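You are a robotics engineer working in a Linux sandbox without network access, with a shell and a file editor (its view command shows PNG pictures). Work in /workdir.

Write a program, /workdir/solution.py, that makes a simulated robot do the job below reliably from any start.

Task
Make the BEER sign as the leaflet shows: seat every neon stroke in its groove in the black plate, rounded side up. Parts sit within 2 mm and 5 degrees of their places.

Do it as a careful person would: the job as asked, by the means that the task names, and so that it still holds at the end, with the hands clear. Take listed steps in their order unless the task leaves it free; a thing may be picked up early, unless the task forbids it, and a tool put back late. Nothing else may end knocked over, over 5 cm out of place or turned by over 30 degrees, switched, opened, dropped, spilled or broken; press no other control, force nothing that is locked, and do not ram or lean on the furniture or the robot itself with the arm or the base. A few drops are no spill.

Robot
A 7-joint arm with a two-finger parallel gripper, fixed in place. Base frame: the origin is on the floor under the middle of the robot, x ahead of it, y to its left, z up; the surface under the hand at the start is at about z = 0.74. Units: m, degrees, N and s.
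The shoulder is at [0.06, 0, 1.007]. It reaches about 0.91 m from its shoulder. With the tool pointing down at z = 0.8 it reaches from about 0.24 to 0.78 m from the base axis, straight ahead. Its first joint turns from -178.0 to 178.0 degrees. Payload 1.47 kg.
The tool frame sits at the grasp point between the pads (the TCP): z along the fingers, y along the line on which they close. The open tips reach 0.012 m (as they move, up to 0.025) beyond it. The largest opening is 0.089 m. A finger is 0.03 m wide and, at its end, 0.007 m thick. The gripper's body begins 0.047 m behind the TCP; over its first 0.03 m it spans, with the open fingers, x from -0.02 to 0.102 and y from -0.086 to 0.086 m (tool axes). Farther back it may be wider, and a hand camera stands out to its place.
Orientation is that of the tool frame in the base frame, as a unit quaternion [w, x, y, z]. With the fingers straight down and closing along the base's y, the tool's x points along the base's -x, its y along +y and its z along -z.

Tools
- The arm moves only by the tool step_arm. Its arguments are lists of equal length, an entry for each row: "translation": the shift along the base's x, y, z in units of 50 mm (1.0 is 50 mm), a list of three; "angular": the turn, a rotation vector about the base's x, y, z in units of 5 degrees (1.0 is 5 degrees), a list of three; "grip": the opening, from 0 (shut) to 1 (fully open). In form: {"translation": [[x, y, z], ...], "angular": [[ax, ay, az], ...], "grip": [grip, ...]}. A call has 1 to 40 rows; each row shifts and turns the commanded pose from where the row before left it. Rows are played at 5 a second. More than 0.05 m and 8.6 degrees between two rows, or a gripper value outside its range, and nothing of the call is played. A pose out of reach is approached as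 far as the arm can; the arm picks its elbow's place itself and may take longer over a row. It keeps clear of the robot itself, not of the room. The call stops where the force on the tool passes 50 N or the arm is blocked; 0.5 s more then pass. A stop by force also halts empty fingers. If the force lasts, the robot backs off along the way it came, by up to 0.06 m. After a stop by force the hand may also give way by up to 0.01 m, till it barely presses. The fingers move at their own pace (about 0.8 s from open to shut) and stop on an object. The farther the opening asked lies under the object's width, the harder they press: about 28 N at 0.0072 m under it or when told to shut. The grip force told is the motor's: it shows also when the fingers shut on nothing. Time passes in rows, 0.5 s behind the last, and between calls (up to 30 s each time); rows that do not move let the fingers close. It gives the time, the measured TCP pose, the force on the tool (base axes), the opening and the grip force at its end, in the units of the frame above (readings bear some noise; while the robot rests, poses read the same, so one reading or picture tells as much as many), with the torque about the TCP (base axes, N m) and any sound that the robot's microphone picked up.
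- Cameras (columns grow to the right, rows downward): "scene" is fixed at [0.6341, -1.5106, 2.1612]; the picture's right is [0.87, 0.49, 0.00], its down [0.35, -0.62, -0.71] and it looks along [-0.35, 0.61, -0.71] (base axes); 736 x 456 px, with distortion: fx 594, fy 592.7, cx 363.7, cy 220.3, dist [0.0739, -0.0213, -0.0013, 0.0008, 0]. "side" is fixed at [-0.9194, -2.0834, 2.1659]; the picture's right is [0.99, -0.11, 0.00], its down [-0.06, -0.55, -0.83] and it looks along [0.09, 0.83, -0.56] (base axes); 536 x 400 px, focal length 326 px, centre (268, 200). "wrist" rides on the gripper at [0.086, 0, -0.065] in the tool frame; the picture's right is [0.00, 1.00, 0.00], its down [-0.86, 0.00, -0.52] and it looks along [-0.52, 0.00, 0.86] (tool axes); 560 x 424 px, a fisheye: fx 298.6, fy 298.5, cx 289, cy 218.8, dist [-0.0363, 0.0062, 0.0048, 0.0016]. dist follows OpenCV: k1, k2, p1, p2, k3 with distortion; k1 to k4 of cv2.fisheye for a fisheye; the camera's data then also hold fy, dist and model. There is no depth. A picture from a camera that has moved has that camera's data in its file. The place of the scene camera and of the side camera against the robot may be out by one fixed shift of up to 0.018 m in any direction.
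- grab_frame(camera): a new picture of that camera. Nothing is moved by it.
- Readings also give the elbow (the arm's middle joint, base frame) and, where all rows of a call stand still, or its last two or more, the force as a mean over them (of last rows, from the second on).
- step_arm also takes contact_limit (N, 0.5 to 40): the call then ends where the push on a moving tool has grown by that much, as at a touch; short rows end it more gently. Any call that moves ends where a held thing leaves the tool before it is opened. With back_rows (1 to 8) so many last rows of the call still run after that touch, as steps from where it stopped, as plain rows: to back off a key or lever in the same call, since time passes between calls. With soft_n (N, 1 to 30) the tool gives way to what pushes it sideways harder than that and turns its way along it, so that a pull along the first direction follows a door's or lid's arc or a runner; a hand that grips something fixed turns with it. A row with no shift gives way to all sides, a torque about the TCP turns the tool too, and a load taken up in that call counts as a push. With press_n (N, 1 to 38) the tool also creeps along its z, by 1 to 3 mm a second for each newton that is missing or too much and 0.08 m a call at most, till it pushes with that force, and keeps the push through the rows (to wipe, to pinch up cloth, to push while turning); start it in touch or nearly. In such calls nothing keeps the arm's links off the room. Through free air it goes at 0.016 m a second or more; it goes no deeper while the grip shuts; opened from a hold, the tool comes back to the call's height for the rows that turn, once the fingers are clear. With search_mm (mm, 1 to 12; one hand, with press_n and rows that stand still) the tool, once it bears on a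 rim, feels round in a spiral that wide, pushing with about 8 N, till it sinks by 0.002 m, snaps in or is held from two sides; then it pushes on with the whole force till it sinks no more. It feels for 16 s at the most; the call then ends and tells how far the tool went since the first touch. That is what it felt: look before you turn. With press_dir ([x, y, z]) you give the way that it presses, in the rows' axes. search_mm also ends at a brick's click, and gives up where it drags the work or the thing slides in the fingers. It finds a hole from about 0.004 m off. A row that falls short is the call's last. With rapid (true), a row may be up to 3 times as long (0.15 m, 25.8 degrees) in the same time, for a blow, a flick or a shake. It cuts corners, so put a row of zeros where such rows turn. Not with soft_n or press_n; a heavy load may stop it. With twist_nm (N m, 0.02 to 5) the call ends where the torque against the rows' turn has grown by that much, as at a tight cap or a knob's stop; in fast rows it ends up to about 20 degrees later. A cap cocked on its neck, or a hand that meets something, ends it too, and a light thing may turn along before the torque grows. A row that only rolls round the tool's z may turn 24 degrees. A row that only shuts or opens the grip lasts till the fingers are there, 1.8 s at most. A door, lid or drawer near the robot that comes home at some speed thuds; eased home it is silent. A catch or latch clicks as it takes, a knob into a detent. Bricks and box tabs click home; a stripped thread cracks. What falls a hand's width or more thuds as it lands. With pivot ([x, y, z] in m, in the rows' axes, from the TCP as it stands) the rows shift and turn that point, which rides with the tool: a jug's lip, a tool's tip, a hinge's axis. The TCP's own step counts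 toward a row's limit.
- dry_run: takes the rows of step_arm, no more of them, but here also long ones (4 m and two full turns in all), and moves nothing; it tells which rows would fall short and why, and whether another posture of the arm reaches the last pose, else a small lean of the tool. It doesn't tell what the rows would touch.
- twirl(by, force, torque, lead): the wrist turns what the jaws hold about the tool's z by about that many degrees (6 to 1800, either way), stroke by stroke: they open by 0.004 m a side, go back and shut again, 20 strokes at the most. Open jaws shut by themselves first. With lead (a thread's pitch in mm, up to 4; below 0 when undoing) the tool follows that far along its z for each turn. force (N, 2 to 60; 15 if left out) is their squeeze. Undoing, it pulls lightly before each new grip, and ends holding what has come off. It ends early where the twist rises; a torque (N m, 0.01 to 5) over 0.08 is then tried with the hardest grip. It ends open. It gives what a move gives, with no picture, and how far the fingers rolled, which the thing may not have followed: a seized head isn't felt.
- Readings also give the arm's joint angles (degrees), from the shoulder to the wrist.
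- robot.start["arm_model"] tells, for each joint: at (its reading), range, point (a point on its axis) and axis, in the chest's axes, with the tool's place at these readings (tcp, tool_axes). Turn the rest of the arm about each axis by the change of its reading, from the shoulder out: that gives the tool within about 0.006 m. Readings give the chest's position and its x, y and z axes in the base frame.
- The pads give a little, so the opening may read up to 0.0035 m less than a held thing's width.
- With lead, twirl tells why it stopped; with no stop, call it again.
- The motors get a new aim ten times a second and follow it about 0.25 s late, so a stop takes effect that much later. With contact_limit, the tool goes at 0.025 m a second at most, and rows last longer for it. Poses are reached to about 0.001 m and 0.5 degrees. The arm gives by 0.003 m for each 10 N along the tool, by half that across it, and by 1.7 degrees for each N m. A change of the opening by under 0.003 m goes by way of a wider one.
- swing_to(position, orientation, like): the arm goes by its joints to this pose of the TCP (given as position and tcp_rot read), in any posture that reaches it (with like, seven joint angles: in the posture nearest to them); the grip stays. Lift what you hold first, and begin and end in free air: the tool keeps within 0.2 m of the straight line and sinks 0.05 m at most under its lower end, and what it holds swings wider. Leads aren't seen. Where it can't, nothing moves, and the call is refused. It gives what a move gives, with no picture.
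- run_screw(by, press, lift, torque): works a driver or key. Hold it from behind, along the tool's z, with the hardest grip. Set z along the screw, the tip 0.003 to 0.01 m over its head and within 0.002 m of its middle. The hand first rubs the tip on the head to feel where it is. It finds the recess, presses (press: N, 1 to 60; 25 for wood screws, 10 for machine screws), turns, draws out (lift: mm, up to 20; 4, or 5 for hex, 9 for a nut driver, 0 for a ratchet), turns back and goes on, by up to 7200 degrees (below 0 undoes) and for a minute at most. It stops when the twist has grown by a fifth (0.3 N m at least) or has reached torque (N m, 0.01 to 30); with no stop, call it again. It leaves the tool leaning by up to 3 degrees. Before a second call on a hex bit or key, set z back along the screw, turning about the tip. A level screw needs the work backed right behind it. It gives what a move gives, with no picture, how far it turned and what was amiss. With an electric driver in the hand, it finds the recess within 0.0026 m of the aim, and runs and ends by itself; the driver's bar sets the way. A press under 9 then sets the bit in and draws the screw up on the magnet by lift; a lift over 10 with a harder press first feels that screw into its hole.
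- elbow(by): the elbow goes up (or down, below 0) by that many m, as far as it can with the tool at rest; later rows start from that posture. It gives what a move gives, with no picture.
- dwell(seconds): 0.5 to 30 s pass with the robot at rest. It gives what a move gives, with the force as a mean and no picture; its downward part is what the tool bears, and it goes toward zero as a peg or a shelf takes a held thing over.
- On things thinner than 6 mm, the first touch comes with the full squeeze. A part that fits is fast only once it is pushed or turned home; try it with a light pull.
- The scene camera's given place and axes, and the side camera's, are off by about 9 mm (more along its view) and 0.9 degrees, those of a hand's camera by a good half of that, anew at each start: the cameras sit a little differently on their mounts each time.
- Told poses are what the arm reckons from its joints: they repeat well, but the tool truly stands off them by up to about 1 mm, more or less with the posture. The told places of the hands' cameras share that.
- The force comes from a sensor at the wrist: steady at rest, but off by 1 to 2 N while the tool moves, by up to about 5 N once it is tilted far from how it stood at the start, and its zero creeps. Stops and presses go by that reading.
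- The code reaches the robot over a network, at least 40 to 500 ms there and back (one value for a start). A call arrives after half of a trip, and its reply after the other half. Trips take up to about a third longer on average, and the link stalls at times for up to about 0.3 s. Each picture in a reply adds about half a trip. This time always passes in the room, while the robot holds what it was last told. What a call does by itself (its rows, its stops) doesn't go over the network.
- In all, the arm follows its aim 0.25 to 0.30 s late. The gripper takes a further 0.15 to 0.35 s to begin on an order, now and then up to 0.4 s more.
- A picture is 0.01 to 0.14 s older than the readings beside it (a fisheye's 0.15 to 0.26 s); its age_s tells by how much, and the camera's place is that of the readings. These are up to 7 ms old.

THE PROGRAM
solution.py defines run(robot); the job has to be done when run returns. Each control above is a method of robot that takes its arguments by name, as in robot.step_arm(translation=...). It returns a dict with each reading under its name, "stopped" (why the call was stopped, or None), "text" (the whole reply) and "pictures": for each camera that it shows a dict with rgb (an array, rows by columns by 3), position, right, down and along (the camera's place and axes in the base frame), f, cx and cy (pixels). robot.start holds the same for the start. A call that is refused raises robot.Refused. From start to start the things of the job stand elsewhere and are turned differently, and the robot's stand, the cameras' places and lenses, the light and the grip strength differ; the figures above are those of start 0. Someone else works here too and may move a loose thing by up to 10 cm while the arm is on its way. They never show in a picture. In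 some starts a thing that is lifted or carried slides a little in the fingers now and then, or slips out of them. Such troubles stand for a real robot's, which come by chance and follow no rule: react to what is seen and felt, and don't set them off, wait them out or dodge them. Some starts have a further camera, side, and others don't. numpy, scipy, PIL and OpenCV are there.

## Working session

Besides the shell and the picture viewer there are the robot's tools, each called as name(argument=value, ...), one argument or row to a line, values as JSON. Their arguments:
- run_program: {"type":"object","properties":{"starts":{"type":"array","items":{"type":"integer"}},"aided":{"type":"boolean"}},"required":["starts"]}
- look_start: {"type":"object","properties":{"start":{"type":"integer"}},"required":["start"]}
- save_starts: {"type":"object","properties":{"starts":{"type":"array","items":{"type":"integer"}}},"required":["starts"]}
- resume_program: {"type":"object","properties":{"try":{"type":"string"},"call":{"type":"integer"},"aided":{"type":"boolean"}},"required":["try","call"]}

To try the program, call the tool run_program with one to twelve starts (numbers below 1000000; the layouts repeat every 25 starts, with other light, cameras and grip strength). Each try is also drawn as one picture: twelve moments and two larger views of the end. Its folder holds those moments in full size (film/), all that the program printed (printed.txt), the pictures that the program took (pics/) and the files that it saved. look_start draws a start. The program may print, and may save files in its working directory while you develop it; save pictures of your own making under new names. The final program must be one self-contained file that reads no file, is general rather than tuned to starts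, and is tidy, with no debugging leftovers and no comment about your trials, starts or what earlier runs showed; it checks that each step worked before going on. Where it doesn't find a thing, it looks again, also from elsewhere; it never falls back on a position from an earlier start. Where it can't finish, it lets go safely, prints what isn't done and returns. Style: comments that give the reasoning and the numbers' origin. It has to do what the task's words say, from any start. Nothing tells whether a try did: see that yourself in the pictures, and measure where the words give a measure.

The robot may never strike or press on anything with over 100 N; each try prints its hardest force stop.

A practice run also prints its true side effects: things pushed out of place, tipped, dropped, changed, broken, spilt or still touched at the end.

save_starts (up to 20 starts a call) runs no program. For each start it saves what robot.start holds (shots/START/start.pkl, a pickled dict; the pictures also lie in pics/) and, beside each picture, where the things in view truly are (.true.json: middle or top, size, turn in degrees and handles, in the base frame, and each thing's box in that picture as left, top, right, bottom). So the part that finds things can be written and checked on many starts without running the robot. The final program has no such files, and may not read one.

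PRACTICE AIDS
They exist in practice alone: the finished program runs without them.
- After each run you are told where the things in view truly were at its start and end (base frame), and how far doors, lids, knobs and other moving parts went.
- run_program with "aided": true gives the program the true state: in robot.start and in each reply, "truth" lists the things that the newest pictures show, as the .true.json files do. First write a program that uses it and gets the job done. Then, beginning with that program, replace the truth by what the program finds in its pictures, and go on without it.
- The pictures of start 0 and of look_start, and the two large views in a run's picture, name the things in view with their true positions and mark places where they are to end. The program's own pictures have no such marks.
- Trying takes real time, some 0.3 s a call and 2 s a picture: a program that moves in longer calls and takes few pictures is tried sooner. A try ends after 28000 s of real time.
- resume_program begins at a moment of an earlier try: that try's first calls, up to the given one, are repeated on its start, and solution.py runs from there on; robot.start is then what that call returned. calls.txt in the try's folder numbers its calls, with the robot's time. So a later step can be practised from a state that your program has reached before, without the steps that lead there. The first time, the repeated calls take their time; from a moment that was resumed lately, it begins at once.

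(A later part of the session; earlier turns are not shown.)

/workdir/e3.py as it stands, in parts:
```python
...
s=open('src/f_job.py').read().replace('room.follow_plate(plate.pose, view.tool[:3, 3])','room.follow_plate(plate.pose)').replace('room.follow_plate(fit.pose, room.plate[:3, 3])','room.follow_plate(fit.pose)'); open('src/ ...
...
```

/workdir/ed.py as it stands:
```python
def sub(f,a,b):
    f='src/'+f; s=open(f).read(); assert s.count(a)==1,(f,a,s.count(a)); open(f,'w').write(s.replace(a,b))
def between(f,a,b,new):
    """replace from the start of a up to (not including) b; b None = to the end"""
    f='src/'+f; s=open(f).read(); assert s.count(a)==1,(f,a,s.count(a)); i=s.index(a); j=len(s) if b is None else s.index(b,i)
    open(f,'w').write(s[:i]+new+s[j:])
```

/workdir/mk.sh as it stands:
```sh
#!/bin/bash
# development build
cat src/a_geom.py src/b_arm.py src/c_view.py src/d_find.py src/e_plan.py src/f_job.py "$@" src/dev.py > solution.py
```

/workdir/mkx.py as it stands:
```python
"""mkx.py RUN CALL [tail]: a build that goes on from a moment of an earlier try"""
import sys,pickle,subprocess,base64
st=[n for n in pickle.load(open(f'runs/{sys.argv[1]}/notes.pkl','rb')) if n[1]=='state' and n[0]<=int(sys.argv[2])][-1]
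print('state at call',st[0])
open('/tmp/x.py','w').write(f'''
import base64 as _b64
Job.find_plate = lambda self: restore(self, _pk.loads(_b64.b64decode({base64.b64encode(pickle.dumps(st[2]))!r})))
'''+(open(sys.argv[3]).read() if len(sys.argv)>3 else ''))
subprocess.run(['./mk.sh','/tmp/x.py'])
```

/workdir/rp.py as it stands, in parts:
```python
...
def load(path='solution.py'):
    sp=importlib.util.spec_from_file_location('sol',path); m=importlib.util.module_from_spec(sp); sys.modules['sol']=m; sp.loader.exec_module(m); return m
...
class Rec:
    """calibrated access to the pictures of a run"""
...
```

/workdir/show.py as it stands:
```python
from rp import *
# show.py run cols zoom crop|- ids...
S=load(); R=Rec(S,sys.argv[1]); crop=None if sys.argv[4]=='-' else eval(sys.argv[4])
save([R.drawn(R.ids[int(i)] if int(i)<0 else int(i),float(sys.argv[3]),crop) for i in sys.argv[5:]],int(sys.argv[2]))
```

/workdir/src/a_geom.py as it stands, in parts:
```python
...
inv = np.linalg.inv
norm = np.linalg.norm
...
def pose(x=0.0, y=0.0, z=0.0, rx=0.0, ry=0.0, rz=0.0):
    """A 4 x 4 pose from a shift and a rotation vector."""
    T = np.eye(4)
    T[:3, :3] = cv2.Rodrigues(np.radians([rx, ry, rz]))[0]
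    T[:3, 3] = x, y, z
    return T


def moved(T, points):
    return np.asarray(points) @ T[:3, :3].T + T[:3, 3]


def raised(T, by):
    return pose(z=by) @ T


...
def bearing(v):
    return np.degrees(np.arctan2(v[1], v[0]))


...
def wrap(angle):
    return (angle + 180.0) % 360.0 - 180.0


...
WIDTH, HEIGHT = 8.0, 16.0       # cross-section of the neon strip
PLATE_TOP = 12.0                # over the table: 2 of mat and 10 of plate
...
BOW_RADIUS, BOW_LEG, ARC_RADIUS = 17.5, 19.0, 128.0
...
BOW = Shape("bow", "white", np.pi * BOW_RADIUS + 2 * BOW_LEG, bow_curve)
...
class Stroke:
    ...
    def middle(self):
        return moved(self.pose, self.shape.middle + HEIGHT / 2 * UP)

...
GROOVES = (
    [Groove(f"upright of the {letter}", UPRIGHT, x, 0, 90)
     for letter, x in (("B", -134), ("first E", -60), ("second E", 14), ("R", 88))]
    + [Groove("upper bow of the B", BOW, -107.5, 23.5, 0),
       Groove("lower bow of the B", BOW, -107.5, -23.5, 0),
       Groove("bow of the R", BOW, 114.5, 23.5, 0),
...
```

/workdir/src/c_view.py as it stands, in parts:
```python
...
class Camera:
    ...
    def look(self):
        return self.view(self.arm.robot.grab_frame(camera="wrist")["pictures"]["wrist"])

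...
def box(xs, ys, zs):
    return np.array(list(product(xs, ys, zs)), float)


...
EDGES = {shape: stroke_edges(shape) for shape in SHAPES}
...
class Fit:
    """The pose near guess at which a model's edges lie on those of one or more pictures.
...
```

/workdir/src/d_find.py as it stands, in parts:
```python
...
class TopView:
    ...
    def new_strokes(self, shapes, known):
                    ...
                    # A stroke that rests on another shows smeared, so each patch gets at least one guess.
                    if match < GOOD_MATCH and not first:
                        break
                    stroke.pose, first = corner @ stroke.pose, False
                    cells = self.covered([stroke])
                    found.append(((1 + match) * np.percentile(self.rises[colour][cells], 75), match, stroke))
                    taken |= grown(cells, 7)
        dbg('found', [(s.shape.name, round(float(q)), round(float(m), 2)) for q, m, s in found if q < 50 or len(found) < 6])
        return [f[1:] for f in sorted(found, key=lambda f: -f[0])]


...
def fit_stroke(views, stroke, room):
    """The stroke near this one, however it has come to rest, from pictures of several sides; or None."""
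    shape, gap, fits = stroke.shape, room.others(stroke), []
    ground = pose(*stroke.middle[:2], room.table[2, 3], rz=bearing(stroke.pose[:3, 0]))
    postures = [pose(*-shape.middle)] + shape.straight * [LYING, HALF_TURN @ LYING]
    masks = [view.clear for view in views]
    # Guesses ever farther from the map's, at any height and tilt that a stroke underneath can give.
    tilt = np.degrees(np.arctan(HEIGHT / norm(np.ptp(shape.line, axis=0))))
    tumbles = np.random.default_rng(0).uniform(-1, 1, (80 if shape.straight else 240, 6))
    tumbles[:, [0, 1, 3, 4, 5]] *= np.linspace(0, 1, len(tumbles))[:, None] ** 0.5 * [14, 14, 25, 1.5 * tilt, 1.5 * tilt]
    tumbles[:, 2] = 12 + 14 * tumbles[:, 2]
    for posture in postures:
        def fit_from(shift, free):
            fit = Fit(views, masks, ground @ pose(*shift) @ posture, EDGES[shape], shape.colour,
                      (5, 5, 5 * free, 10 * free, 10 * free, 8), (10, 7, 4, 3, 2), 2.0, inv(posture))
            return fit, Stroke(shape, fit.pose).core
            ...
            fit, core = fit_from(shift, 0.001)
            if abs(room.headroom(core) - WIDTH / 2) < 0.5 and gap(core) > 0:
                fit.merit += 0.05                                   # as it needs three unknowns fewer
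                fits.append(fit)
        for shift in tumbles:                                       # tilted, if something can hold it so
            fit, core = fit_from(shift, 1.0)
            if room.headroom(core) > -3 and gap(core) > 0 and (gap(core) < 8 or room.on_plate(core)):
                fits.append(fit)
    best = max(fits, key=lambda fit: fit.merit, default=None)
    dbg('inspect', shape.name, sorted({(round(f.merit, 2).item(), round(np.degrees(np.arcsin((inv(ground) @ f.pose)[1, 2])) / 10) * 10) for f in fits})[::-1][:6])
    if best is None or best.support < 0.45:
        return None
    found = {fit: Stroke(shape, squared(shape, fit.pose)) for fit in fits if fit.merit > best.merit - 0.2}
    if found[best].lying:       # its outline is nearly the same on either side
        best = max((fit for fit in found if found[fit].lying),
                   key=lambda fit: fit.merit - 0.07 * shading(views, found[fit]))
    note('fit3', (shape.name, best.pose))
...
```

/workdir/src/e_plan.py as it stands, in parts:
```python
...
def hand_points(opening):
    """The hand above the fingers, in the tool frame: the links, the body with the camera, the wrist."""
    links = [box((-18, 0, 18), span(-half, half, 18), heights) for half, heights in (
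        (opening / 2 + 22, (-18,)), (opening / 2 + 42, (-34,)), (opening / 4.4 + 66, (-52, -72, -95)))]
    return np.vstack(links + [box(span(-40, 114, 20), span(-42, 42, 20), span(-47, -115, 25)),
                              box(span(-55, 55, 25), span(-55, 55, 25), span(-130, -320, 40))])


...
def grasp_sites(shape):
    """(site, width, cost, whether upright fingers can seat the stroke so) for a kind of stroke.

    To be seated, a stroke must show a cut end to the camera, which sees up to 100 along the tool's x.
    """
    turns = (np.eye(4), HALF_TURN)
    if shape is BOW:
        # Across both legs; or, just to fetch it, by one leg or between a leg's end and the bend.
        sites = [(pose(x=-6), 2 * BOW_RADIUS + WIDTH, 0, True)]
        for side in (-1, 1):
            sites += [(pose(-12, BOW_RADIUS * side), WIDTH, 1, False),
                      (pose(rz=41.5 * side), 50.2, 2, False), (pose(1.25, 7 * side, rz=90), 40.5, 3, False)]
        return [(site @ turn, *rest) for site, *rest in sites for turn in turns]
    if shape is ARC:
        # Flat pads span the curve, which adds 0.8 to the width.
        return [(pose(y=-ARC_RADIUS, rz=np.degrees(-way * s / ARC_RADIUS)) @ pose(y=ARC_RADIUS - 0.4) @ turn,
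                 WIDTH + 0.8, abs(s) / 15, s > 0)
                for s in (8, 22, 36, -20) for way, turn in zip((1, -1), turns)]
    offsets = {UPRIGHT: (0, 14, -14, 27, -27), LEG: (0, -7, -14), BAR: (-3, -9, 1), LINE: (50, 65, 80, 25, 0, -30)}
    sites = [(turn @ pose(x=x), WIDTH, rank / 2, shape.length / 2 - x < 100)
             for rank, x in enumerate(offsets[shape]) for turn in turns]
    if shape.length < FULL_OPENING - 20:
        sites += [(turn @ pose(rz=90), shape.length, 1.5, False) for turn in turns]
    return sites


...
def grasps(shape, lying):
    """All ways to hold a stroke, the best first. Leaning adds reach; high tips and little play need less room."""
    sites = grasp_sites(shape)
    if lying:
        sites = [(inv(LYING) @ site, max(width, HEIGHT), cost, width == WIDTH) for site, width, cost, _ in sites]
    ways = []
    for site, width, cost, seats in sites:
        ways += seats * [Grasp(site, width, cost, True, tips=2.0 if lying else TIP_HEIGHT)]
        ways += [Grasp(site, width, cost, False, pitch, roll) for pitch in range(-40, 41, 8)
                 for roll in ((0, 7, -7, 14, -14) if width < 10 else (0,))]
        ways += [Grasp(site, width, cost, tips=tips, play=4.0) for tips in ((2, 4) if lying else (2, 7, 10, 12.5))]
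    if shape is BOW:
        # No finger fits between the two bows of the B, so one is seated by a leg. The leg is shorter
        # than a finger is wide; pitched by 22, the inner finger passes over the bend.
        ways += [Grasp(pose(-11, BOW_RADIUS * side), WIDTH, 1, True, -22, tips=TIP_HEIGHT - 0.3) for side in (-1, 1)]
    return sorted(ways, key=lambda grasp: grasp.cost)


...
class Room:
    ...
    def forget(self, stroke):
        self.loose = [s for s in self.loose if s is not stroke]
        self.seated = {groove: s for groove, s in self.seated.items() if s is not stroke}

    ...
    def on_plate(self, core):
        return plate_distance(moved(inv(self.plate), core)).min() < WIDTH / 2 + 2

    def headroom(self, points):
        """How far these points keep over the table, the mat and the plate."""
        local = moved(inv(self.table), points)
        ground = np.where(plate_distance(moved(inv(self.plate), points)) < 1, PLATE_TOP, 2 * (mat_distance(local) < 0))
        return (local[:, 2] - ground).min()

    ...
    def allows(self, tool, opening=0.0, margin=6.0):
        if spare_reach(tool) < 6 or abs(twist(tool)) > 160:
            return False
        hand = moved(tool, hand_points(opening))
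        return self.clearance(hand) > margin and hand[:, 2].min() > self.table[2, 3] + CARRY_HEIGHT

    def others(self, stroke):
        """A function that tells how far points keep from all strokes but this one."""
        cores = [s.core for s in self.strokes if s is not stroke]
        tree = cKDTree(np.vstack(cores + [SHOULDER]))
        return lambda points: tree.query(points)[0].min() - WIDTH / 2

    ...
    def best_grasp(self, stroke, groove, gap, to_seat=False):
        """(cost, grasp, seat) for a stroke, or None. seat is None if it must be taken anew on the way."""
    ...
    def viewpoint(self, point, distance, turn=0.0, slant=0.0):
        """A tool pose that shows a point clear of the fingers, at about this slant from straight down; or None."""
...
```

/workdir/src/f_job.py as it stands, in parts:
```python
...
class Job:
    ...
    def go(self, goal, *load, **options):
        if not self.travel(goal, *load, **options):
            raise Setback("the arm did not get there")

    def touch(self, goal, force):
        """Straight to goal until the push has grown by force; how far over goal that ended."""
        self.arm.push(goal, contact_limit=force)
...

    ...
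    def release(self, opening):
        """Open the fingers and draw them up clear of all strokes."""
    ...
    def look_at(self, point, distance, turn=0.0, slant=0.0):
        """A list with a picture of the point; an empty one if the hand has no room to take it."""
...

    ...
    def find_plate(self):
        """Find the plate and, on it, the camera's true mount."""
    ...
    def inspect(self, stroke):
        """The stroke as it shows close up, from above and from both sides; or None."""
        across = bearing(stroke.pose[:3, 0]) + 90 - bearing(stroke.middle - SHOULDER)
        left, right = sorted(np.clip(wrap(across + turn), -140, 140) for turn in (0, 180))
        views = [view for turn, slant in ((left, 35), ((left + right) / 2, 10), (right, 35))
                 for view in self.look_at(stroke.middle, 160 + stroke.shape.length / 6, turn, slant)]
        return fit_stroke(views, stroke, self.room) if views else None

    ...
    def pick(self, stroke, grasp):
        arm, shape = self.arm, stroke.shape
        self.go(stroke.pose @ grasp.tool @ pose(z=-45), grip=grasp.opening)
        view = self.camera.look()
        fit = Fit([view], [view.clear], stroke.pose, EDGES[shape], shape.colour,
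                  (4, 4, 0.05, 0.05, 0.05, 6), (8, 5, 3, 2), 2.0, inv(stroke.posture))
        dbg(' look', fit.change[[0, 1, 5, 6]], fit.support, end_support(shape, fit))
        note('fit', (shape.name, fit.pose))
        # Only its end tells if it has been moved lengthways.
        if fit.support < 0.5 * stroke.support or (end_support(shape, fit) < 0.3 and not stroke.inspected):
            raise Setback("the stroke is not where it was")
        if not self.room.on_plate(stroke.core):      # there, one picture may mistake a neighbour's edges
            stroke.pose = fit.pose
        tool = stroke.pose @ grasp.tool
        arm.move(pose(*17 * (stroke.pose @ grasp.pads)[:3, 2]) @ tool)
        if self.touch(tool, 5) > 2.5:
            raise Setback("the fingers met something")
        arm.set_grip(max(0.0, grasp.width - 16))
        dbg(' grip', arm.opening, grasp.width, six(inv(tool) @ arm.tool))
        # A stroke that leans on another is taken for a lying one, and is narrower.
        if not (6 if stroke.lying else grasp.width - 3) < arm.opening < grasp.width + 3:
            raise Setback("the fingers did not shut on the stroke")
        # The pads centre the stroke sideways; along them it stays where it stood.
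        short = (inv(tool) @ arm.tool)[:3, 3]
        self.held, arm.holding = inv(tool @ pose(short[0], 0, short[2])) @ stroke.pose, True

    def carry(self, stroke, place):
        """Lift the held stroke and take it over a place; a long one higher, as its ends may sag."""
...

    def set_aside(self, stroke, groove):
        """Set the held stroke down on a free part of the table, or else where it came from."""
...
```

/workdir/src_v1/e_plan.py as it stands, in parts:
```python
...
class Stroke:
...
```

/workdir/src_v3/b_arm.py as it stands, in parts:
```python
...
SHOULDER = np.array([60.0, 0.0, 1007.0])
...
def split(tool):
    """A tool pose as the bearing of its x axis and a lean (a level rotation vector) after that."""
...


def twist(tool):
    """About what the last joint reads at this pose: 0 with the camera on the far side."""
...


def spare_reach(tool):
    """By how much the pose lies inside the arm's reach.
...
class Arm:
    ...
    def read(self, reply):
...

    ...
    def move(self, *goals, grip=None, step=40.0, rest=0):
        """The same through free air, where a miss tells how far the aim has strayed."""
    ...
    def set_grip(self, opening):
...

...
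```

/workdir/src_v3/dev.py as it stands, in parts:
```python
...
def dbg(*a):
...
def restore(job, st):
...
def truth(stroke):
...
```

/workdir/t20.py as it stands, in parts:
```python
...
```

```bash
cd /workdir; python3 show.py 021_start12 2 1 - 326 355 357 359; python3 - <<'E'
import pickle
L=pickle.load(open('runs/021_start12/rec.pkl','rb'))
for i in (326,355,357,359):
    print(i,[ (t['name'],t['centre'],t['yaw'],t['tilt']) for t in L[i][2].get('truth',[]) if 'bow' in t['name']], L[i-1][2]['position'])
for i in range(327,332): print(i, L[i][2]['position'], L[i][2]['grip_width'], L[i][2]['ft_force'])
E
```

```text
326 [('white neon bow', [0.248, 0.441, 0.755], -45.0, 0), ('white neon bow', [0.103, 0.807, 0.748], 150.0, 0), ('white neon bow', [0.281, 0.474, 0.755], -46.0, 0)] [0.1118, 0.7808, 0.8063]
355 [('white neon bow', [0.248, 0.441, 0.755], -45.0, 0), ('white neon bow', [0.097, 0.878, 0.748], 158.0, 0), ('white neon bow', [0.281, 0.474, 0.755], -46.0, 0)] [0.4357, 0.1935, 0.8616]
357 [('white neon bow', [0.248, 0.441, 0.755], -45.0, 0), ('white neon bow', [0.097, 0.878, 0.748], 158.0, 0), ('white neon bow', [0.281, 0.474, 0.755], -46.0, 0)] [0.4075, 0.1522, 0.8497]
359 [('white neon bow', [0.248, 0.441, 0.755], -45.0, 0), ('white neon bow', [0.097, 0.878, 0.748], 158.0, 0), ('white neon bow', [0.281, 0.474, 0.755], -46.0, 0)] [0.4406, 0.1901, 0.8614]
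327 [0.106, 0.8034, 0.7862] 0.0593 [0.2, 0.1, 0.4]
328 [0.106, 0.8036, 0.7688] 0.0593 [-0.2, 0.1, 0.4]
329 [0.1061, 0.8036, 0.7689] 0.034 [0.1, 0.2, 0.3]
330 [0.1061, 0.8036, 0.7689] 0.038 [-0.1, 0.1, 0.0]
331 [0.1054, 0.8036, 0.7988] 0.038 [0.0, 0.3, 0.1]
```

View /workdir/v/a.png

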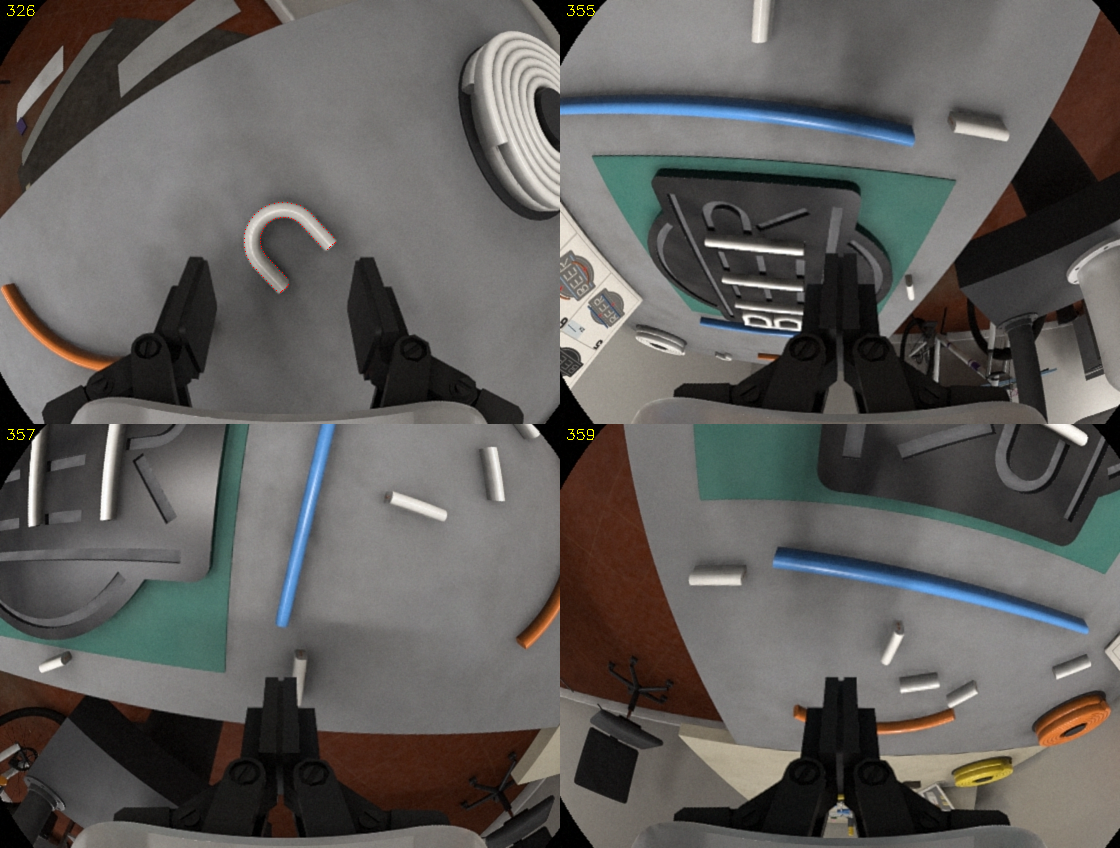

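```bash
cd /workdir; for d in runs/009* runs/01[01]* runs/018* runs/019_start11 runs/02*; do grep -A3 -E "cost.*lean" $d/printed.txt | awk -v d=${d#runs/} '/lean/{l=$0} /grip/{print d, l, "=>", $3}' ; done | sed 's/\[ */[/g; s/  */ /g' | grep -E "cost (1[0-9]|[2-9][0-9])" | sed -E 's/\[[0-9]+\] .*(bow|bar|upright|leg|line|arc).* cost/\1/' | cut -c1-110
```

```text
009_start0 arc 14.52 at [474. 50.] lean [-11. -8.] twist 91 => 9.9
009_start4 bow 11.61 at [-321. 168.] lean [4. -15.] twist 9 => 43.2
009_start4 bow 11.6 at [333. 181.] lean [-8. -14.] twist 3 => 43.2
009_start4 bow 13.24 at [-526. 122.] lean [29. -14.] twist -25 => 42.9
009_start4 leg 13.9 at [523. 80.] lean [-15. -19.] twist -5 => 49.9
009_start6 bow 11.64 at [-326. 166.] lean [16. 1.] twist -26 => 42.7
009_start6 bow 13.27 at [363. 196.] lean [25. -21.] twist -34 => 42.7
009_start6 bar 13.33 at [277. 221.] lean [-12. -29.] twist 46 => 7.9
009_start6 arc 12.14 at [473. 43.] lean [-1. -8.] twist 10 => 9.1
009_start7 bow 11.85 at [267. 191.] lean [16. -0.] twist -65 => 42.8
009_start7 bow 12.4 at [-396. 174.] lean [24. -4.] twist -4 => 43.2
009_start7 bow 15.03 at [-276. 251.] lean [28. -28.] twist 23 => 8.0
009_start7 bar 10.93 at [460. 85.] lean [-5. -6.] twist 46 => 8.0
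011_start31 bow 11.64 at [-326. 166. 8.] lean [16. 1.] w 43.0 => 42.8
018_start10 bar 12.0 at [277. 200. 8.] lean [5. -5.] w 8.0 => 8.4
018_start10 bar 12.41 at [456. 166. 8.] lean [8. -23.] w 8.0 => 8.0
018_start10 arc 12.15 at [-277. 231. 8.] lean [6. -5.] w 8.8 => 9.2
018_start31 bow 11.06 at [362. 197. 8.] lean [16. -15.] w 8.0 => 8.0
018_start31 bow 11.64 at [-327. 165. 8.] lean [16. 1.] w 43.0 => 42.8
018_start31 bar 13.31 at [277. 222. 8.] lean [-12. -30.] w 8.0 => 8.0
018_start31 arc 12.14 at [474. 44. 8.] lean [-1. -8.] w 8.8 => 9.2
018_start5 upright 11.92 at [-473. 133. 8.] lean [14. 7.] w 8.0 => 7.9
018_start7 bow 11.28 at [267. 190. 8.] lean [22. 1.] w 8.0 => 8.0
018_start7 bow 14.24 at [-276. 252. 8.] lean [21. -24.] w 8.0 => 8.0
018_start7 bar 10.93 at [460. 83. 8.] lean [-5. -6.] w 8.0 => 8.0
018_start8 bar 10.83 at [301. 276. 8.] lean [0. -8.] w 8.0 => 8.0
018_start9 bow 12.14 at [-398. 159. 8.] lean [-4. -7.] w 8.0 => 8.4
018_start9 bar 12.02 at [249. 310. 8.] lean [-0. 0.] w 38.5 => 38.4
019_start11 bar 17.15 at [181. -28. 8.] lean [-32. -24.] w 38.5 => 38.4
019_start11 arc 11.33 at [145. -93. 11.] lean [-0. -0.] w 8.8 => 8.7
019_start11 bow 14.51 at [84. 51. 25.] lean [-17. 17.] w 38.5 => 23.7
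019_start11 leg 25.54 at [165. 37. 10.] lean [0. -0.] w 8.0 => 4.8
019_start11 leg 23.04 at [165. 37. 11.] lean [0. -0.] w 8.0 => 8.0
019_start11 bar 17.27 at [87. 56. 16.] lean [28. -29.] w 38.5 => 22.8
021_start12 upright 14.4 lean [-17. 18.] w 16.0 => 15.6
021_start12 upright 13.6 lean [-11. 12.] w 16.0 => 15.6
021_start12 upright 11.75 lean [6. -3.] w 8.0 => 8.4
021_start12 bow 15.2 lean [31. 9.] w 50.2 => 34.0
```

```bash
cd /workdir; cat > x_bow.py <<'E'
def _true_bow(job, near):
    job.camera.look()
    t = min((t for t in _R.log[-1][2]['truth'] if 'bow' in t['name']), key=lambda t: norm(1000 * np.array(t['centre']) - near))
    return 1000 * np.array(t['centre']), t['yaw'], t['tilt']
def _work(self):
    self.find_plate(); room, arm = self.room, self.arm
    stroke = min((s for s in room.loose if s.shape is BOW), key=lambda s: norm(s.middle - [625, 262, 748]))
    groove = GROOVES[4]; room.forget(stroke); gap = room.others(stroke)
    home = moved(room.plate, [0, -20, 0])
    for width, pitch, squeeze in [(50.2, 32, 16), (50.2, 32, 3), (50.2, 40, 3), (40.5, 32, 16), (40.5, 40, 3), (43, 40, 16), (43, 40, 3), (8, 40, 16)]:
      for flip in (0, 1):
        g = [g for g in grasps(BOW, False) if abs(g.width - width) < .1 and abs(g.opening - g.width - 9) < .1 and abs((inv(g.pads) @ g.tool)[0, 2] - np.sin(np.radians(pitch))) < .01 and abs((inv(g.pads) @ g.tool)[1, 2]) < .01][flip]
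        place = pose(*home, rz=bearing(home - SHOULDER) - bearing(g.pads[:3, 0]))
        if norm(place[:3, 3] - stroke.pose[:3, 3]) > 25 or abs(wrap(bearing(place[:3, 0]) - bearing(stroke.pose[:3, 0]))) > 50:
            g0 = next(h for h in grasps(BOW, False) if h.seats and room.allows(stroke.pose @ h.tool, h.opening) and room.allows(place @ h.tool, h.opening))
            self.pick(stroke, g0); self.carry(stroke, place); self.touch(raised(place @ inv(self.held), -6), 4); self.release(g0.opening); stroke.pose = place
        self.go(stroke.pose @ g.tool @ pose(z=-45), grip=g.opening)
        view = self.camera.look()
        stroke.pose = Fit([view], [view.clear], stroke.pose, EDGES[BOW], 'white', (4, 4, 0.05, 0.05, 0.05, 6), (8, 5, 3, 2), 2.0, inv(stroke.posture)).pose
        a = _true_bow(self, stroke.middle); tool = stroke.pose @ g.tool
        arm.move(raised(tool, 17)); self.touch(tool, 5); arm.set_grip(max(0, g.width - squeeze)); o = arm.opening, arm.reply['grasp_force']
        arm.move(raised(tool, 25), pose(30, -30, 25) @ tool, raised(tool, 25), step=15, rest=2); b = _true_bow(self, stroke.middle); o2 = arm.opening
        self.touch(tool, 4); self.release(g.opening); c = _true_bow(self, stroke.middle)
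        dbg('!! T', width, pitch, squeeze, flip, 'open', o, o2, 'lifted', b[0] - a[0], wrap(b[1] - a[1]), b[2], 'down', c[0] - a[0], wrap(c[1] - a[1]), c[2])
        m = stroke.middle; stroke.pose = pose(*(m + (c[0] - a[0]) * [1, 1, 0]), rz=c[1] - a[1]) @ pose(*-m) @ stroke.pose
Job.work = _work
E
python3 mkx.py 020_start12 43 x_bow.py
```

```text
state at call 43
```

resume_program(
  try="020_start12",
  call=43,
  aided=true,
)

```text
start 12: the program ran to its end; ended at 410 s after 156 calls; force stops 0; side effects: none; picture: runs/022_start12/film.png
truly, at the start (base frame, m): white neon upright middle [0.024, 0.426, 0.748], turned -55.0 degrees; white neon upright middle [0.098, 0.491, 0.748], turned 34.0 degrees; white neon upright middle [0.316, 0.688, 0.748], turned -28.0 degrees; white neon upright middle [0.077, 0.536, 0.748], turned -149.0 degrees; white neon bow middle [0.162, 0.648, 0.748], turned -13.0 degrees; white neon bow middle [0.103, 0.807, 0.748], turned 150.0 degrees; white neon bow middle [0.625, 0.262, 0.748], turned 68.0 degrees; short white neon bar middle [0.225, 0.259, 0.748], turned -23.0 degrees; short white neon bar middle [0.394, 0.118, 0.748], turned 48.0 degrees; short white neon bar middle [0.598, 0.162, 0.748], turned 66.0 degrees; short white neon bar middle [0.527, 0.172, 0.748], turned -48.0 degrees; short white neon bar middle [0.742, 0.006, 0.748], turned 152.0 degrees; white neon leg middle [0.699, 0.325, 0.748], turned -99.0 degrees; long blue neon line middle [0.203, 0.527, 0.748], turned 46.0 degrees; long blue neon line middle [0.518, 0.25, 0.748], turned -139.0 degrees; orange neon arc middle [-0.011, 0.698, 0.748], turned -164.0 degrees
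truly, at the end (base frame, m): white neon upright middle [0.316, 0.688, 0.748], turned -28.0 degrees; white neon upright middle [0.077, 0.536, 0.748], turned -149.0 degrees; white neon bow middle [0.33, 0.375, 0.76], turned 104.0 degrees; short white neon bar middle [0.225, 0.259, 0.748], turned -23.0 degrees; short white neon bar middle [0.394, 0.118, 0.748], turned 48.0 degrees; short white neon bar middle [0.654, 0.19, 0.748], turned -73.0 degrees; short white neon bar middle [0.598, 0.162, 0.748], turned 66.0 degrees; short white neon bar middle [0.527, 0.172, 0.748], turned -48.0 degrees; short white neon bar middle [0.742, 0.006, 0.748], turned 152.0 degrees; white neon leg middle [0.699, 0.325, 0.748], turned -99.0 degrees; long blue neon line middle [0.203, 0.527, 0.748], turned 46.0 degrees; long blue neon line middle [0.518, 0.25, 0.748], turned -139.0 degrees; orange neon arc middle [-0.011, 0.698, 0.748], turned -164.0 degrees; orange neon arc middle [0.65, 0.076, 0.748], turned -132.0 degrees; grooved black plate middle [0.339, 0.382, 0.747], turned -45.0 degrees; beer sign leaflet middle [0.625, 0.592, 0.873], turned -45.0 degrees
```

```bash
cd /workdir; ./lg 022_start12 | grep -E '!!|Stop' | cut -c1-200 | head -30; grep -m2 Stopped runs/022_start12/printed.txt
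```

```text
[22] !! T 50.2 32 16 0 open (50.0, 24.5) 50.0 lifted [-3 3 24] 0.0 0 down [-3 3 0] 0.0 0
[44] !! T 50.2 32 16 1 open (50.0, 24.1) 50.0 lifted [3 -2 25] 0.0 0 down [3 -2 0] 0.0 0
[66] !! T 50.2 32 3 0 open (50.0, 4.9) 50.0 lifted [-3 2 25] 0.0 0 down [-3 2 0] 0.0 0
[66] !! wound up [-6.7, 43.6, 78.0, 146.0, 68.1, -45.7, -76.7]
[90] !! T 50.2 32 3 1 open (50.0, 5.4) 50.0 lifted [3 -3 24] -1.0 0 down [3 -2 0] -1.0 0
[112] !! T 50.2 40 3 0 open (50.0, 5.8) 50.0 lifted [-3 3 24] 1.0 0 down [-3 3 0] 1.0 0
[134] !! T 50.2 40 3 1 open (50.0, 6.4) 50.0 lifted [4 -3 24] -2.0 0 down [4 -3 0] -1.0 0
[146] !! T 40.5 32 16 0 open (25.3, 0.5) 24.9 lifted [9 8 0] 44.0 0 down [9 8 0] 44.0 0
Stopped: the arm did not get there
Stopped: the arm did not get there
```

```bash
cd /workdir; ./mk.sh; cat > t22.py <<'E'
from rp import *
import json,glob
S=load()
def reach(shape,ok):
    out=[]
    for yaw in range(0,181,15):
        best=0
        for g in S.grasps(shape,False):
            if not ok(g): continue
            for r in range(max(best,650),900,4):
                T=S.pose(60+r,0,740,rz=yaw)@S.pose(*-shape.middle)@g.tool
                if S.spare_reach(T)<6 or abs(S.twist(T))>160 or S.moved(T,S.hand_points(g.opening))[:,2].min()<769: break
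                best=r
        out.append(best)
    return out
print('all',reach(S.BOW,lambda g:True)); print('no40',reach(S.BOW,lambda g:g.width!=40.5)); print('nodiag',reach(S.BOW,lambda g:g.width in(8,43)))
for sh in (S.BAR,S.LEG,S.UPRIGHT,S.ARC): print(sh.name,reach(sh,lambda g:True))
D={}
for d in glob.glob('shots/*'):
    seen={}
    for f in glob.glob(d+'/pics/*.true.json'):
        j=json.load(open(f))
        for t in (j if isinstance(j,list) else j.get('things',[])):
            if 'neon' in t['name'] and 'reel' not in t['name']: seen[tuple(t['centre'])]=t['name'].split()[-1]
    for c,n in seen.items(): D.setdefault(n,[]).append((round(1000*np.hypot(c[0]-.06,c[1])),d[6:]))
for n in D: print(n,len(D[n]),sorted(D[n])[::-1][:7])
E
python3 t22.py
```

```text
all [874, 878, 874, 858, 850, 862, 866, 858, 850, 854, 854, 850, 850]
no40 [874, 878, 874, 858, 850, 834, 806, 834, 850, 854, 854, 850, 850]
nodiag [874, 878, 874, 858, 842, 814, 798, 806, 830, 838, 850, 850, 850]
bar [866, 870, 858, 842, 838, 854, 858, 854, 838, 842, 858, 870, 866]
leg [874, 874, 862, 846, 838, 854, 858, 854, 838, 846, 862, 874, 874]
upright [886, 886, 874, 854, 830, 798, 782, 798, 830, 854, 874, 886, 886]
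arc [878, 878, 866, 850, 834, 822, 810, 822, 834, 850, 866, 878, 878]
upright 60 [(734, '12'), (733, '5'), (723, '4'), (720, '10'), (713, '7'), (712, '6'), (704, '1')]
bow 45 [(824, '7'), (813, '6'), (808, '12'), (807, '7'), (803, '4'), (767, '4'), (749, '7')]
bar 88 [(800, '6'), (796, '10'), (744, '7'), (732, '10'), (727, '8'), (723, '7'), (714, '11')]
leg 15 [(795, '4'), (730, '6'), (728, '0'), (717, '12'), (650, '10'), (591, '1'), (590, '14')]
line 30 [(690, '6'), (667, '8'), (667, '5'), (619, '6'), (618, '1'), (578, '4'), (572, '7')]
arc 2 [(702, '12'), (567, '2')]
```

```bash
cd /workdir; python3 - <<'E'
from ed import *
between('e_plan.py','        for side in (-1, 1):\n            sites += [(pose(-12','        return [(site @ turn','''        for side in (-1, 1):
            sites.append((pose(-12, BOW_RADIUS * side), WIDTH, 1, False))
            for angle, cost in ((41.5, 5), (53, 8)):    # at 41.5 the two contacts lie right opposite
                outer, frame = BOW_RADIUS + WIDTH / 2, pose(rz=angle * side)
                corner, bend = moved(inv(frame), [-BOW_LEG, outer * side, 0]), [0, -outer * side, 0]
                sites.append((frame @ pose(*(corner + bend) / 2), abs(corner[1]) + outer, cost, False))
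''')
sub('e_plan.py','for pitch in range(-40, 41, 8)','for pitch in range(-48, 49, 8)')
sub('f_job.py','        arm.set_grip(max(0.0, grasp.width - 16))\n','''        # A bow held across its diagonal touches at two points only and may spring out, so it gets some 8 N.
        gentle = shape is BOW and grasp.width > 2 * BOW_RADIUS + WIDTH
        arm.set_grip(max(0.0, grasp.width - (3.7 if gentle else 16)))
''')
sub('d_find.py','        return [f[1:] for f in sorted(found, key=lambda f: -f[0])]','        return [f[1:] for f in sorted(found, key=lambda f: -f[0]) if f[0] > 12]     # a smeared stroke has 18')
between('d_find.py','    tilt = np.degrees(np.arctan(HEIGHT','    best = max(fits, key=lambda fit: fit.merit, default=None)','''    tilt = 1.5 * np.degrees(np.arctan(HEIGHT / norm(np.ptp(shape.line, axis=0))))
    tumbles = np.random.default_rng(0).uniform(-1, 1, (200 // len(postures), 6))
    tumbles[:, [0, 1, 3, 4, 5]] *= np.linspace(0, 1, len(tumbles))[:, None] ** 0.5 * [14, 14, 25, tilt, tilt]
    tumbles[:, 2] = 12 + 14 * tumbles[:, 2]

    def fit_from(shift, posture, free):
        fit = Fit(views, masks, ground @ pose(*shift) @ posture, EDGES[shape], shape.colour,
                  (5, 5, 5 * free, 10 * free, 10 * free, 8), (10, 7, 4, 3, 2), 2.0, inv(posture))
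        return fit, Stroke(shape, fit.pose).core

    # Flat on the table, the mat or the plate. That needs three unknowns fewer, which is worth a little.
    for shift, posture in product(box((0,), (0, 8, -8), (0, 2, PLATE_TOP)), postures):
        fit, core = fit_from(shift, posture, 0.001)
        if abs(room.headroom(core) - WIDTH / 2) < 0.5 and gap(core) > 0:
            fit.merit += 0.05
            fits.append(fit)
    # Tilted, if something can hold it so. A true fit has a merit of 0.6 to 0.8.
    for count, (shift, posture) in enumerate(product(tumbles, postures)):
        fit, core = fit_from(shift, posture, 1.0)
        if room.headroom(core) > -3 and gap(core) > 0 and (gap(core) < 8 or room.on_plate(core)):
            fits.append(fit)
        if count > 30 and any(fit.merit > 0.6 for fit in fits):
            break
''')
E
./mk.sh; cat > t23.py <<'E'
from rp import *
import time
S=load()
from t20 import state
R=Rec(S,'021_start12'); 
job=type('J',(),{})(); job.camera=R.cam
for l in open('runs/021_start12/printed.txt'):
    if '] inspect' in l:
        i=int(l[1:l.index(']')])
        if i>360: break
        f=[n for n in R.notes if n[1]=='fit3' and n[0]==i]
        S.restore(job,[n for n in R.notes if n[1]=='state' and n[0]<=i][-1][2]); room=job.room
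        if not f: continue
        sh=[h for h in S.SHAPES if h.name==f[0][2][0]][0]; s=S.Stroke(sh,f[0][2][1]); m=s.middle
        room.loose=[x for x in room.loose if x.shape is not sh]
        views=[R.view(j) for j in R.ids if i-5<=j<=i]
        for d in [(4,4,8),(-9,6,-15)]:
            t=time.time(); g=S.Stroke(sh,S.pose(m[0]+d[0],m[1]+d[1],740,rz=S.bearing(s.pose[:3,0])+d[2]*(.4 if sh.straight else 1))@S.pose(*-sh.middle))
            S.dbg=lambda *a:None; r=S.fit_stroke(views,g,room); print(i,sh.name,round(time.time()-t,1),r and (r.middle-m,round(r.support,2),S.truth(r)[2:]))
for r in (780,810,840,870):
    out=[]
    for across in range(0,180,30):
        left,right=sorted(np.clip(S.wrap(across+t),-140,140) for t in (0,180)); p=np.array([60,r,748.])
        out.append(sum(room.viewpoint(p,175,t,s) is not None for t,s in ((left,35),((left+right)/2,10),(right,35))))
    print(r,out,[room.viewpoint(p,d,t,20) is not None for d in (175,240) for t in (-40,0,40)])
E
python3 t23.py; python3 t22.py | head -1
```

```text
32 upright 2.2 (array([ 0.03, -0.01, -0.36]), np.float64(0.86), (-137.0, 90))
32 upright 2.5 (array([ 0.03, -0.01, -0.36]), np.float64(0.86), (-137.0, 90))
48 upright 2.0 (array([ 0.04,  0.01, -0.  ]), np.float64(0.83), (-137.0, 90))
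48 upright 2.0 (array([ 0.04,  0.01, -0.  ]), np.float64(0.84), (-137.0, 90))
64 upright 2.1 (array([ 0.04,  0.02, -0.  ]), np.float64(0.85), (-47.0, 90))
64 upright 1.6 (array([-2.5 ,  2.75, -0.  ]), np.float64(0.71), (-47.0, 90))
86 upright 1.6 (array([ 0.05,  0.  , -0.  ]), np.float64(0.85), (-45.0, 0))
86 upright 1.6 (array([0.05, 0.01, 0.  ]), np.float64(0.85), (-45.0, 0))
161 upright 2.1 (array([ 0.  , -0.01, -0.27]), np.float64(0.95), (-122.0, 0))
161 upright 2.4 (array([ 0.  , -0.01, -0.27]), np.float64(0.95), (-122.0, 0))
229 bow 2.1 (array([ 0.07, -0.01, -0.04]), np.float64(0.88), (-29.0, 16))
229 bow 1.9 (array([ 0.07, -0.02, -0.04]), np.float64(0.88), (-29.0, 16))
298 bow 1.8 (array([-0.02,  0.06,  0.07]), np.float64(0.83), (-35.0, 28))
298 bow 1.5 (array([ 0.01, -0.01, -0.01]), np.float64(0.82), (-35.0, 28))
780 [2, 3, 2, 1, 2, 3] [True, True, True, True, True, True]
810 [1, 2, 1, 1, 1, 2] [True, True, True, True, True, True]
840 [1, 1, 1, 1, 1, 1] [True, True, True, True, True, True]
870 [1, 0, 1, 1, 1, 0] [True, True, True, True, True, True]
all [874, 878, 874, 858, 854, 842, 834, 850, 858, 858, 850, 850, 850]
```

```bash
cd /workdir; python3 - <<'E'
from ed import *
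between('f_job.py','        views = [view for turn, slant in ((left, 35)','        return fit_stroke','''        views = []
        # The last two stand in for sides that are out of reach.
        for turn, slant in ((left, 35), ((left + right) / 2, 10), (right, 35), (40, 20), (-40, 20)):
            if len(views) < 3:
                views += self.look_at(stroke.middle, 160 + stroke.shape.length / 6, turn, slant)
''')
s=open('x_bow.py').read()
s=s.replace("[(50.2, 32, 16), (50.2, 32, 3), (50.2, 40, 3), (40.5, 32, 16), (40.5, 40, 3), (43, 40, 16), (43, 40, 3), (8, 40, 16)]","[(50.2, 48, 3.7), (49.6, 40, 3.7), (49.6, 48, 3.7), (43, 48, 16), (8, 48, 16)]")
s=s.replace("    home = moved(room.plate, [0, -20, 0])\n","""    home = np.r_[stroke.middle[:2], room.table[2, 3]]
    far = max((s for s in room.loose if s.shape is BOW), key=lambda s: s.middle[1])
    room.tried = 5 * [g for g in grasps(BOW, False) if g.width < 45]
    _, g, _ = room.best_grasp(far, groove, room.others(far)); room.tried = []; room.forget(far); dbg('!! far', g.width, split(far.pose @ g.tool)[1])
    self.pick(far, g); far = self.set_aside(far, groove); dbg('!! far down', far.middle, _true_bow(self, far.middle))
""")
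open('x_bow.py','w').write(s)
E
python3 mkx.py 020_start12 43 x_bow.py
```

```text
state at call 43
```

resume_program(
  try="020_start12",
  call=43,
  aided=true,
)

```text
start 12: the program ran to its end; ended at 423 s after 155 calls; force stops 0; side effects: none; picture: runs/023_start12/film.png
truly, at the start (base frame, m): white neon upright middle [0.024, 0.426, 0.748], turned -55.0 degrees; white neon upright middle [0.098, 0.491, 0.748], turned 34.0 degrees; white neon upright middle [0.316, 0.688, 0.748], turned -28.0 degrees; white neon upright middle [0.077, 0.536, 0.748], turned -149.0 degrees; white neon bow middle [0.162, 0.648, 0.748], turned -13.0 degrees; white neon bow middle [0.103, 0.807, 0.748], turned 150.0 degrees; white neon bow middle [0.625, 0.262, 0.748], turned 68.0 degrees; short white neon bar middle [0.225, 0.259, 0.748], turned -23.0 degrees; short white neon bar middle [0.394, 0.118, 0.748], turned 48.0 degrees; short white neon bar middle [0.598, 0.162, 0.748], turned 66.0 degrees; short white neon bar middle [0.527, 0.172, 0.748], turned -48.0 degrees; short white neon bar middle [0.742, 0.006, 0.748], turned 152.0 degrees; white neon leg middle [0.699, 0.325, 0.748], turned -99.0 degrees; long blue neon line middle [0.203, 0.527, 0.748], turned 46.0 degrees; long blue neon line middle [0.518, 0.25, 0.748], turned -139.0 degrees; orange neon arc middle [-0.011, 0.698, 0.748], turned -164.0 degrees
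truly, at the end (base frame, m): white neon upright middle [0.316, 0.688, 0.748], turned -28.0 degrees; white neon bow middle [0.24, 0.664, 0.748], turned 120.0 degrees; white neon bow middle [0.626, 0.264, 0.748], turned 24.0 degrees; short white neon bar middle [0.225, 0.259, 0.748], turned -23.0 degrees; short white neon bar middle [0.394, 0.118, 0.748], turned 48.0 degrees; short white neon bar middle [0.654, 0.19, 0.748], turned -73.0 degrees; short white neon bar middle [0.598, 0.162, 0.748], turned 66.0 degrees; short white neon bar middle [0.527, 0.172, 0.748], turned -48.0 degrees; short white neon bar middle [0.742, 0.006, 0.748], turned 152.0 degrees; white neon leg middle [0.699, 0.325, 0.748], turned -99.0 degrees; long blue neon line middle [0.203, 0.527, 0.748], turned 46.0 degrees; long blue neon line middle [0.562, 0.306, 0.748], turned -140.0 degrees; orange neon arc middle [-0.011, 0.698, 0.748], turned -164.0 degrees; orange neon arc middle [0.65, 0.076, 0.748], turned -132.0 degrees; grooved black plate middle [0.339, 0.382, 0.747], turned -45.0 degrees; orange neon reel middle [0.909, 0.329, 0.758], turned -93.0 degrees
```

```bash
cd /workdir; ./lg 023_start12 | grep -E '!!|Stop' | cut -c1-200 | head -30
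```

```text
[0] !! far 50.19 [30.57 9.36 -0]
[11] !! far down [237.51 665.02 747.92] (array([240., 664., 748]), 120.0, 0)
[23] !! T 50.2 48 3.7 0 open (50.0, 7.2) 50.0 lifted [0 -1 25] 0.0 0 down [0 -1 0] -1.0 0
[45] !! T 50.2 48 3.7 1 open (50.0, 8.0) 50.0 lifted [0 -1 25] 1.0 0 down [1 -1 0] 1.0 0
[67] !! T 49.6 40 3.7 0 open (49.6, 6.5) 49.6 lifted [-1 0 25] 0.0 0 down [0 0 0] 0.0 0
[89] !! T 49.6 40 3.7 1 open (49.6, 7.3) 49.6 lifted [0 1 25] 0.0 0 down [0 1 0] 1.0 0
[111] !! T 49.6 48 3.7 0 open (49.6, 6.4) 49.6 lifted [-1 0 25] 0.0 0 down [0 0 0] 0.0 0
[133] !! T 49.6 48 3.7 1 open (49.6, 7.1) 49.6 lifted [0 0 25] 0.0 1 down [1 0 0] 0.0 0
[155] !! T 43 48 16 0 open (42.8, 23.9) 42.8 lifted [0 0 24] 0.0 0 down [0 0 0] -1.0 0
[9999] !! CRASH Traceback (most recent call last):
[9999] !! File "solution.py", line 1783, in run
[9999] !! try: _run(r)
[9999] !! ~~~~^^^
[9999] !! File "solution.py", line 1718, in run
[9999] !! job.work()
[9999] !! ~~~~~~~~^^
[9999] !! File "solution.py", line 1746, in _work
[9999] !! g0 = next(h for h in grasps(BOW, False) if h.seats and room.allows(stroke.pose @ h.tool, h.opening) and room.allows(place @ h.tool, h.opening))
[9999] !! StopIteration
[9999] !! 
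```

```bash
cd /workdir; ./mk.sh x_drop.py
```

```text
(no output)
```

run_program(
  starts=[13],
  aided=true,
)

```text
start 13: the program ran to its end; ended at 3353 s after 1687 calls; force stops 0; side effects: none; picture: runs/024_start13/film.png
truly, at the start (base frame, m): white neon upright middle [0.065, 0.579, 0.748], turned -175.0 degrees; white neon upright middle [0.056, 0.486, 0.748], turned 35.0 degrees; white neon upright middle [0.179, 0.554, 0.748], turned -31.0 degrees; white neon upright middle [-0.007, 0.609, 0.748], turned -151.0 degrees; white neon bow middle [0.23, 0.603, 0.748], turned -10.0 degrees; white neon bow middle [0.267, 0.682, 0.748], turned 75.0 degrees; white neon bow middle [0.55, 0.12, 0.748], turned 169.0 degrees; short white neon bar middle [0.716, 0.153, 0.748], turned 147.0 degrees; short white neon bar middle [0.615, 0.177, 0.748], turned 171.0 degrees; short white neon bar middle [0.602, 0.058, 0.748], turned -159.0 degrees; short white neon bar middle [0.566, 0.015, 0.748], turned -171.0 degrees; short white neon bar middle [0.439, 0.083, 0.748], turned 104.0 degrees; short white neon bar middle [0.728, 0.228, 0.748], turned 38.0 degrees; white neon leg middle [0.487, 0.038, 0.748], turned 136.0 degrees; long blue neon line middle [0.24, 0.502, 0.748], turned 45.0 degrees; long blue neon line middle [0.541, 0.225, 0.748], turned 45.0 degrees
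truly, at the end (base frame, m): white neon upright middle [0.333, 0.389, 0.755], turned 45.0 degrees; white neon upright middle [0.386, 0.337, 0.755], turned 45.0 degrees; white neon upright middle [0.281, 0.442, 0.755], turned -135.0 degrees; white neon upright middle [0.438, 0.284, 0.755], turned -135.0 degrees; white neon bow middle [0.283, 0.405, 0.755], turned -46.0 degrees; white neon bow middle [0.473, 0.282, 0.755], turned -44.0 degrees; white neon bow middle [0.316, 0.439, 0.755], turned -44.0 degrees; short white neon bar middle [0.433, 0.347, 0.755], turned -45.0 degrees; short white neon bar middle [0.323, 0.341, 0.755], turned 135.0 degrees; short white neon bar middle [0.38, 0.399, 0.755], turned -45.0 degrees; short white neon bar middle [0.404, 0.318, 0.755], turned -45.0 degrees; short white neon bar middle [0.352, 0.37, 0.755], turned -45.0 degrees; short white neon bar middle [0.375, 0.289, 0.755], turned 135.0 degrees; white neon leg middle [0.441, 0.245, 0.755], turned -101.0 degrees; long blue neon line middle [0.424, 0.395, 0.755], turned 135.0 degrees; long blue neon line middle [0.518, 0.252, 0.749], turned -135.0 degrees
```

```bash
cd /workdir; ./odd2 024_start13 | cut -c1-400
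```

```text
[51] DROP upright [-181 -32 63]; [86] nudge [-31.98 -31.59] [-35.05 -35.66]; [105] stood 7.3; 
[149] DROP upright [-248 -39 62]; 
[216] DROP upright [2 25 63]; [300] stood 7.6; 
[319] DROP upright [-51 -73 63]; [362] stood 7.6; 
[408] DROP bow [-218 91 60]; 
[474] DROP bow [-155 -22 66]; [502] not shown upright of the B; 
[550] DROP bow [54 43 61]; [626] stroke did not go in; 
[690] DROP leg [186 -66 62]; [745] stood 8.1; 
[790] DROP bar [133 -17 62]; 
[912] DROP bar [187 98 59]; [955] stood 7.6; 
[996] DROP bar [80 -9 60]; 
[1071] DROP bar [76 48 61]; 
[1146] DROP bar [49 59 60]; [1189] stood 0.0; [1189] stroke did not come to stand; [1246] stood 7.3; 
[1297] DROP bar [60 -19 61]; [1366] stroke is not where it was; 
[1404] DROP line [-135 74 67]; [1449] stood 6.7; [1450] stroke slipped out of the fingers; 
[1516] DROP line [136 -20 67]; [1559] stood 15.7; [1559] stroke did not come to stand; [1601] stood 15.7; [1601] stroke did not come to stand; [1644] stood 0.0; [1644] stroke did not come to stand; [1685] stood 15.7; [1685] stroke did not come to stand; [9999] CRASH Traceback (most recent call last):; [9999] File "solution.py", line 1775, in run; [9999] try: _run(r); [9999] ~~~~^^^; [9999] File "s
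```

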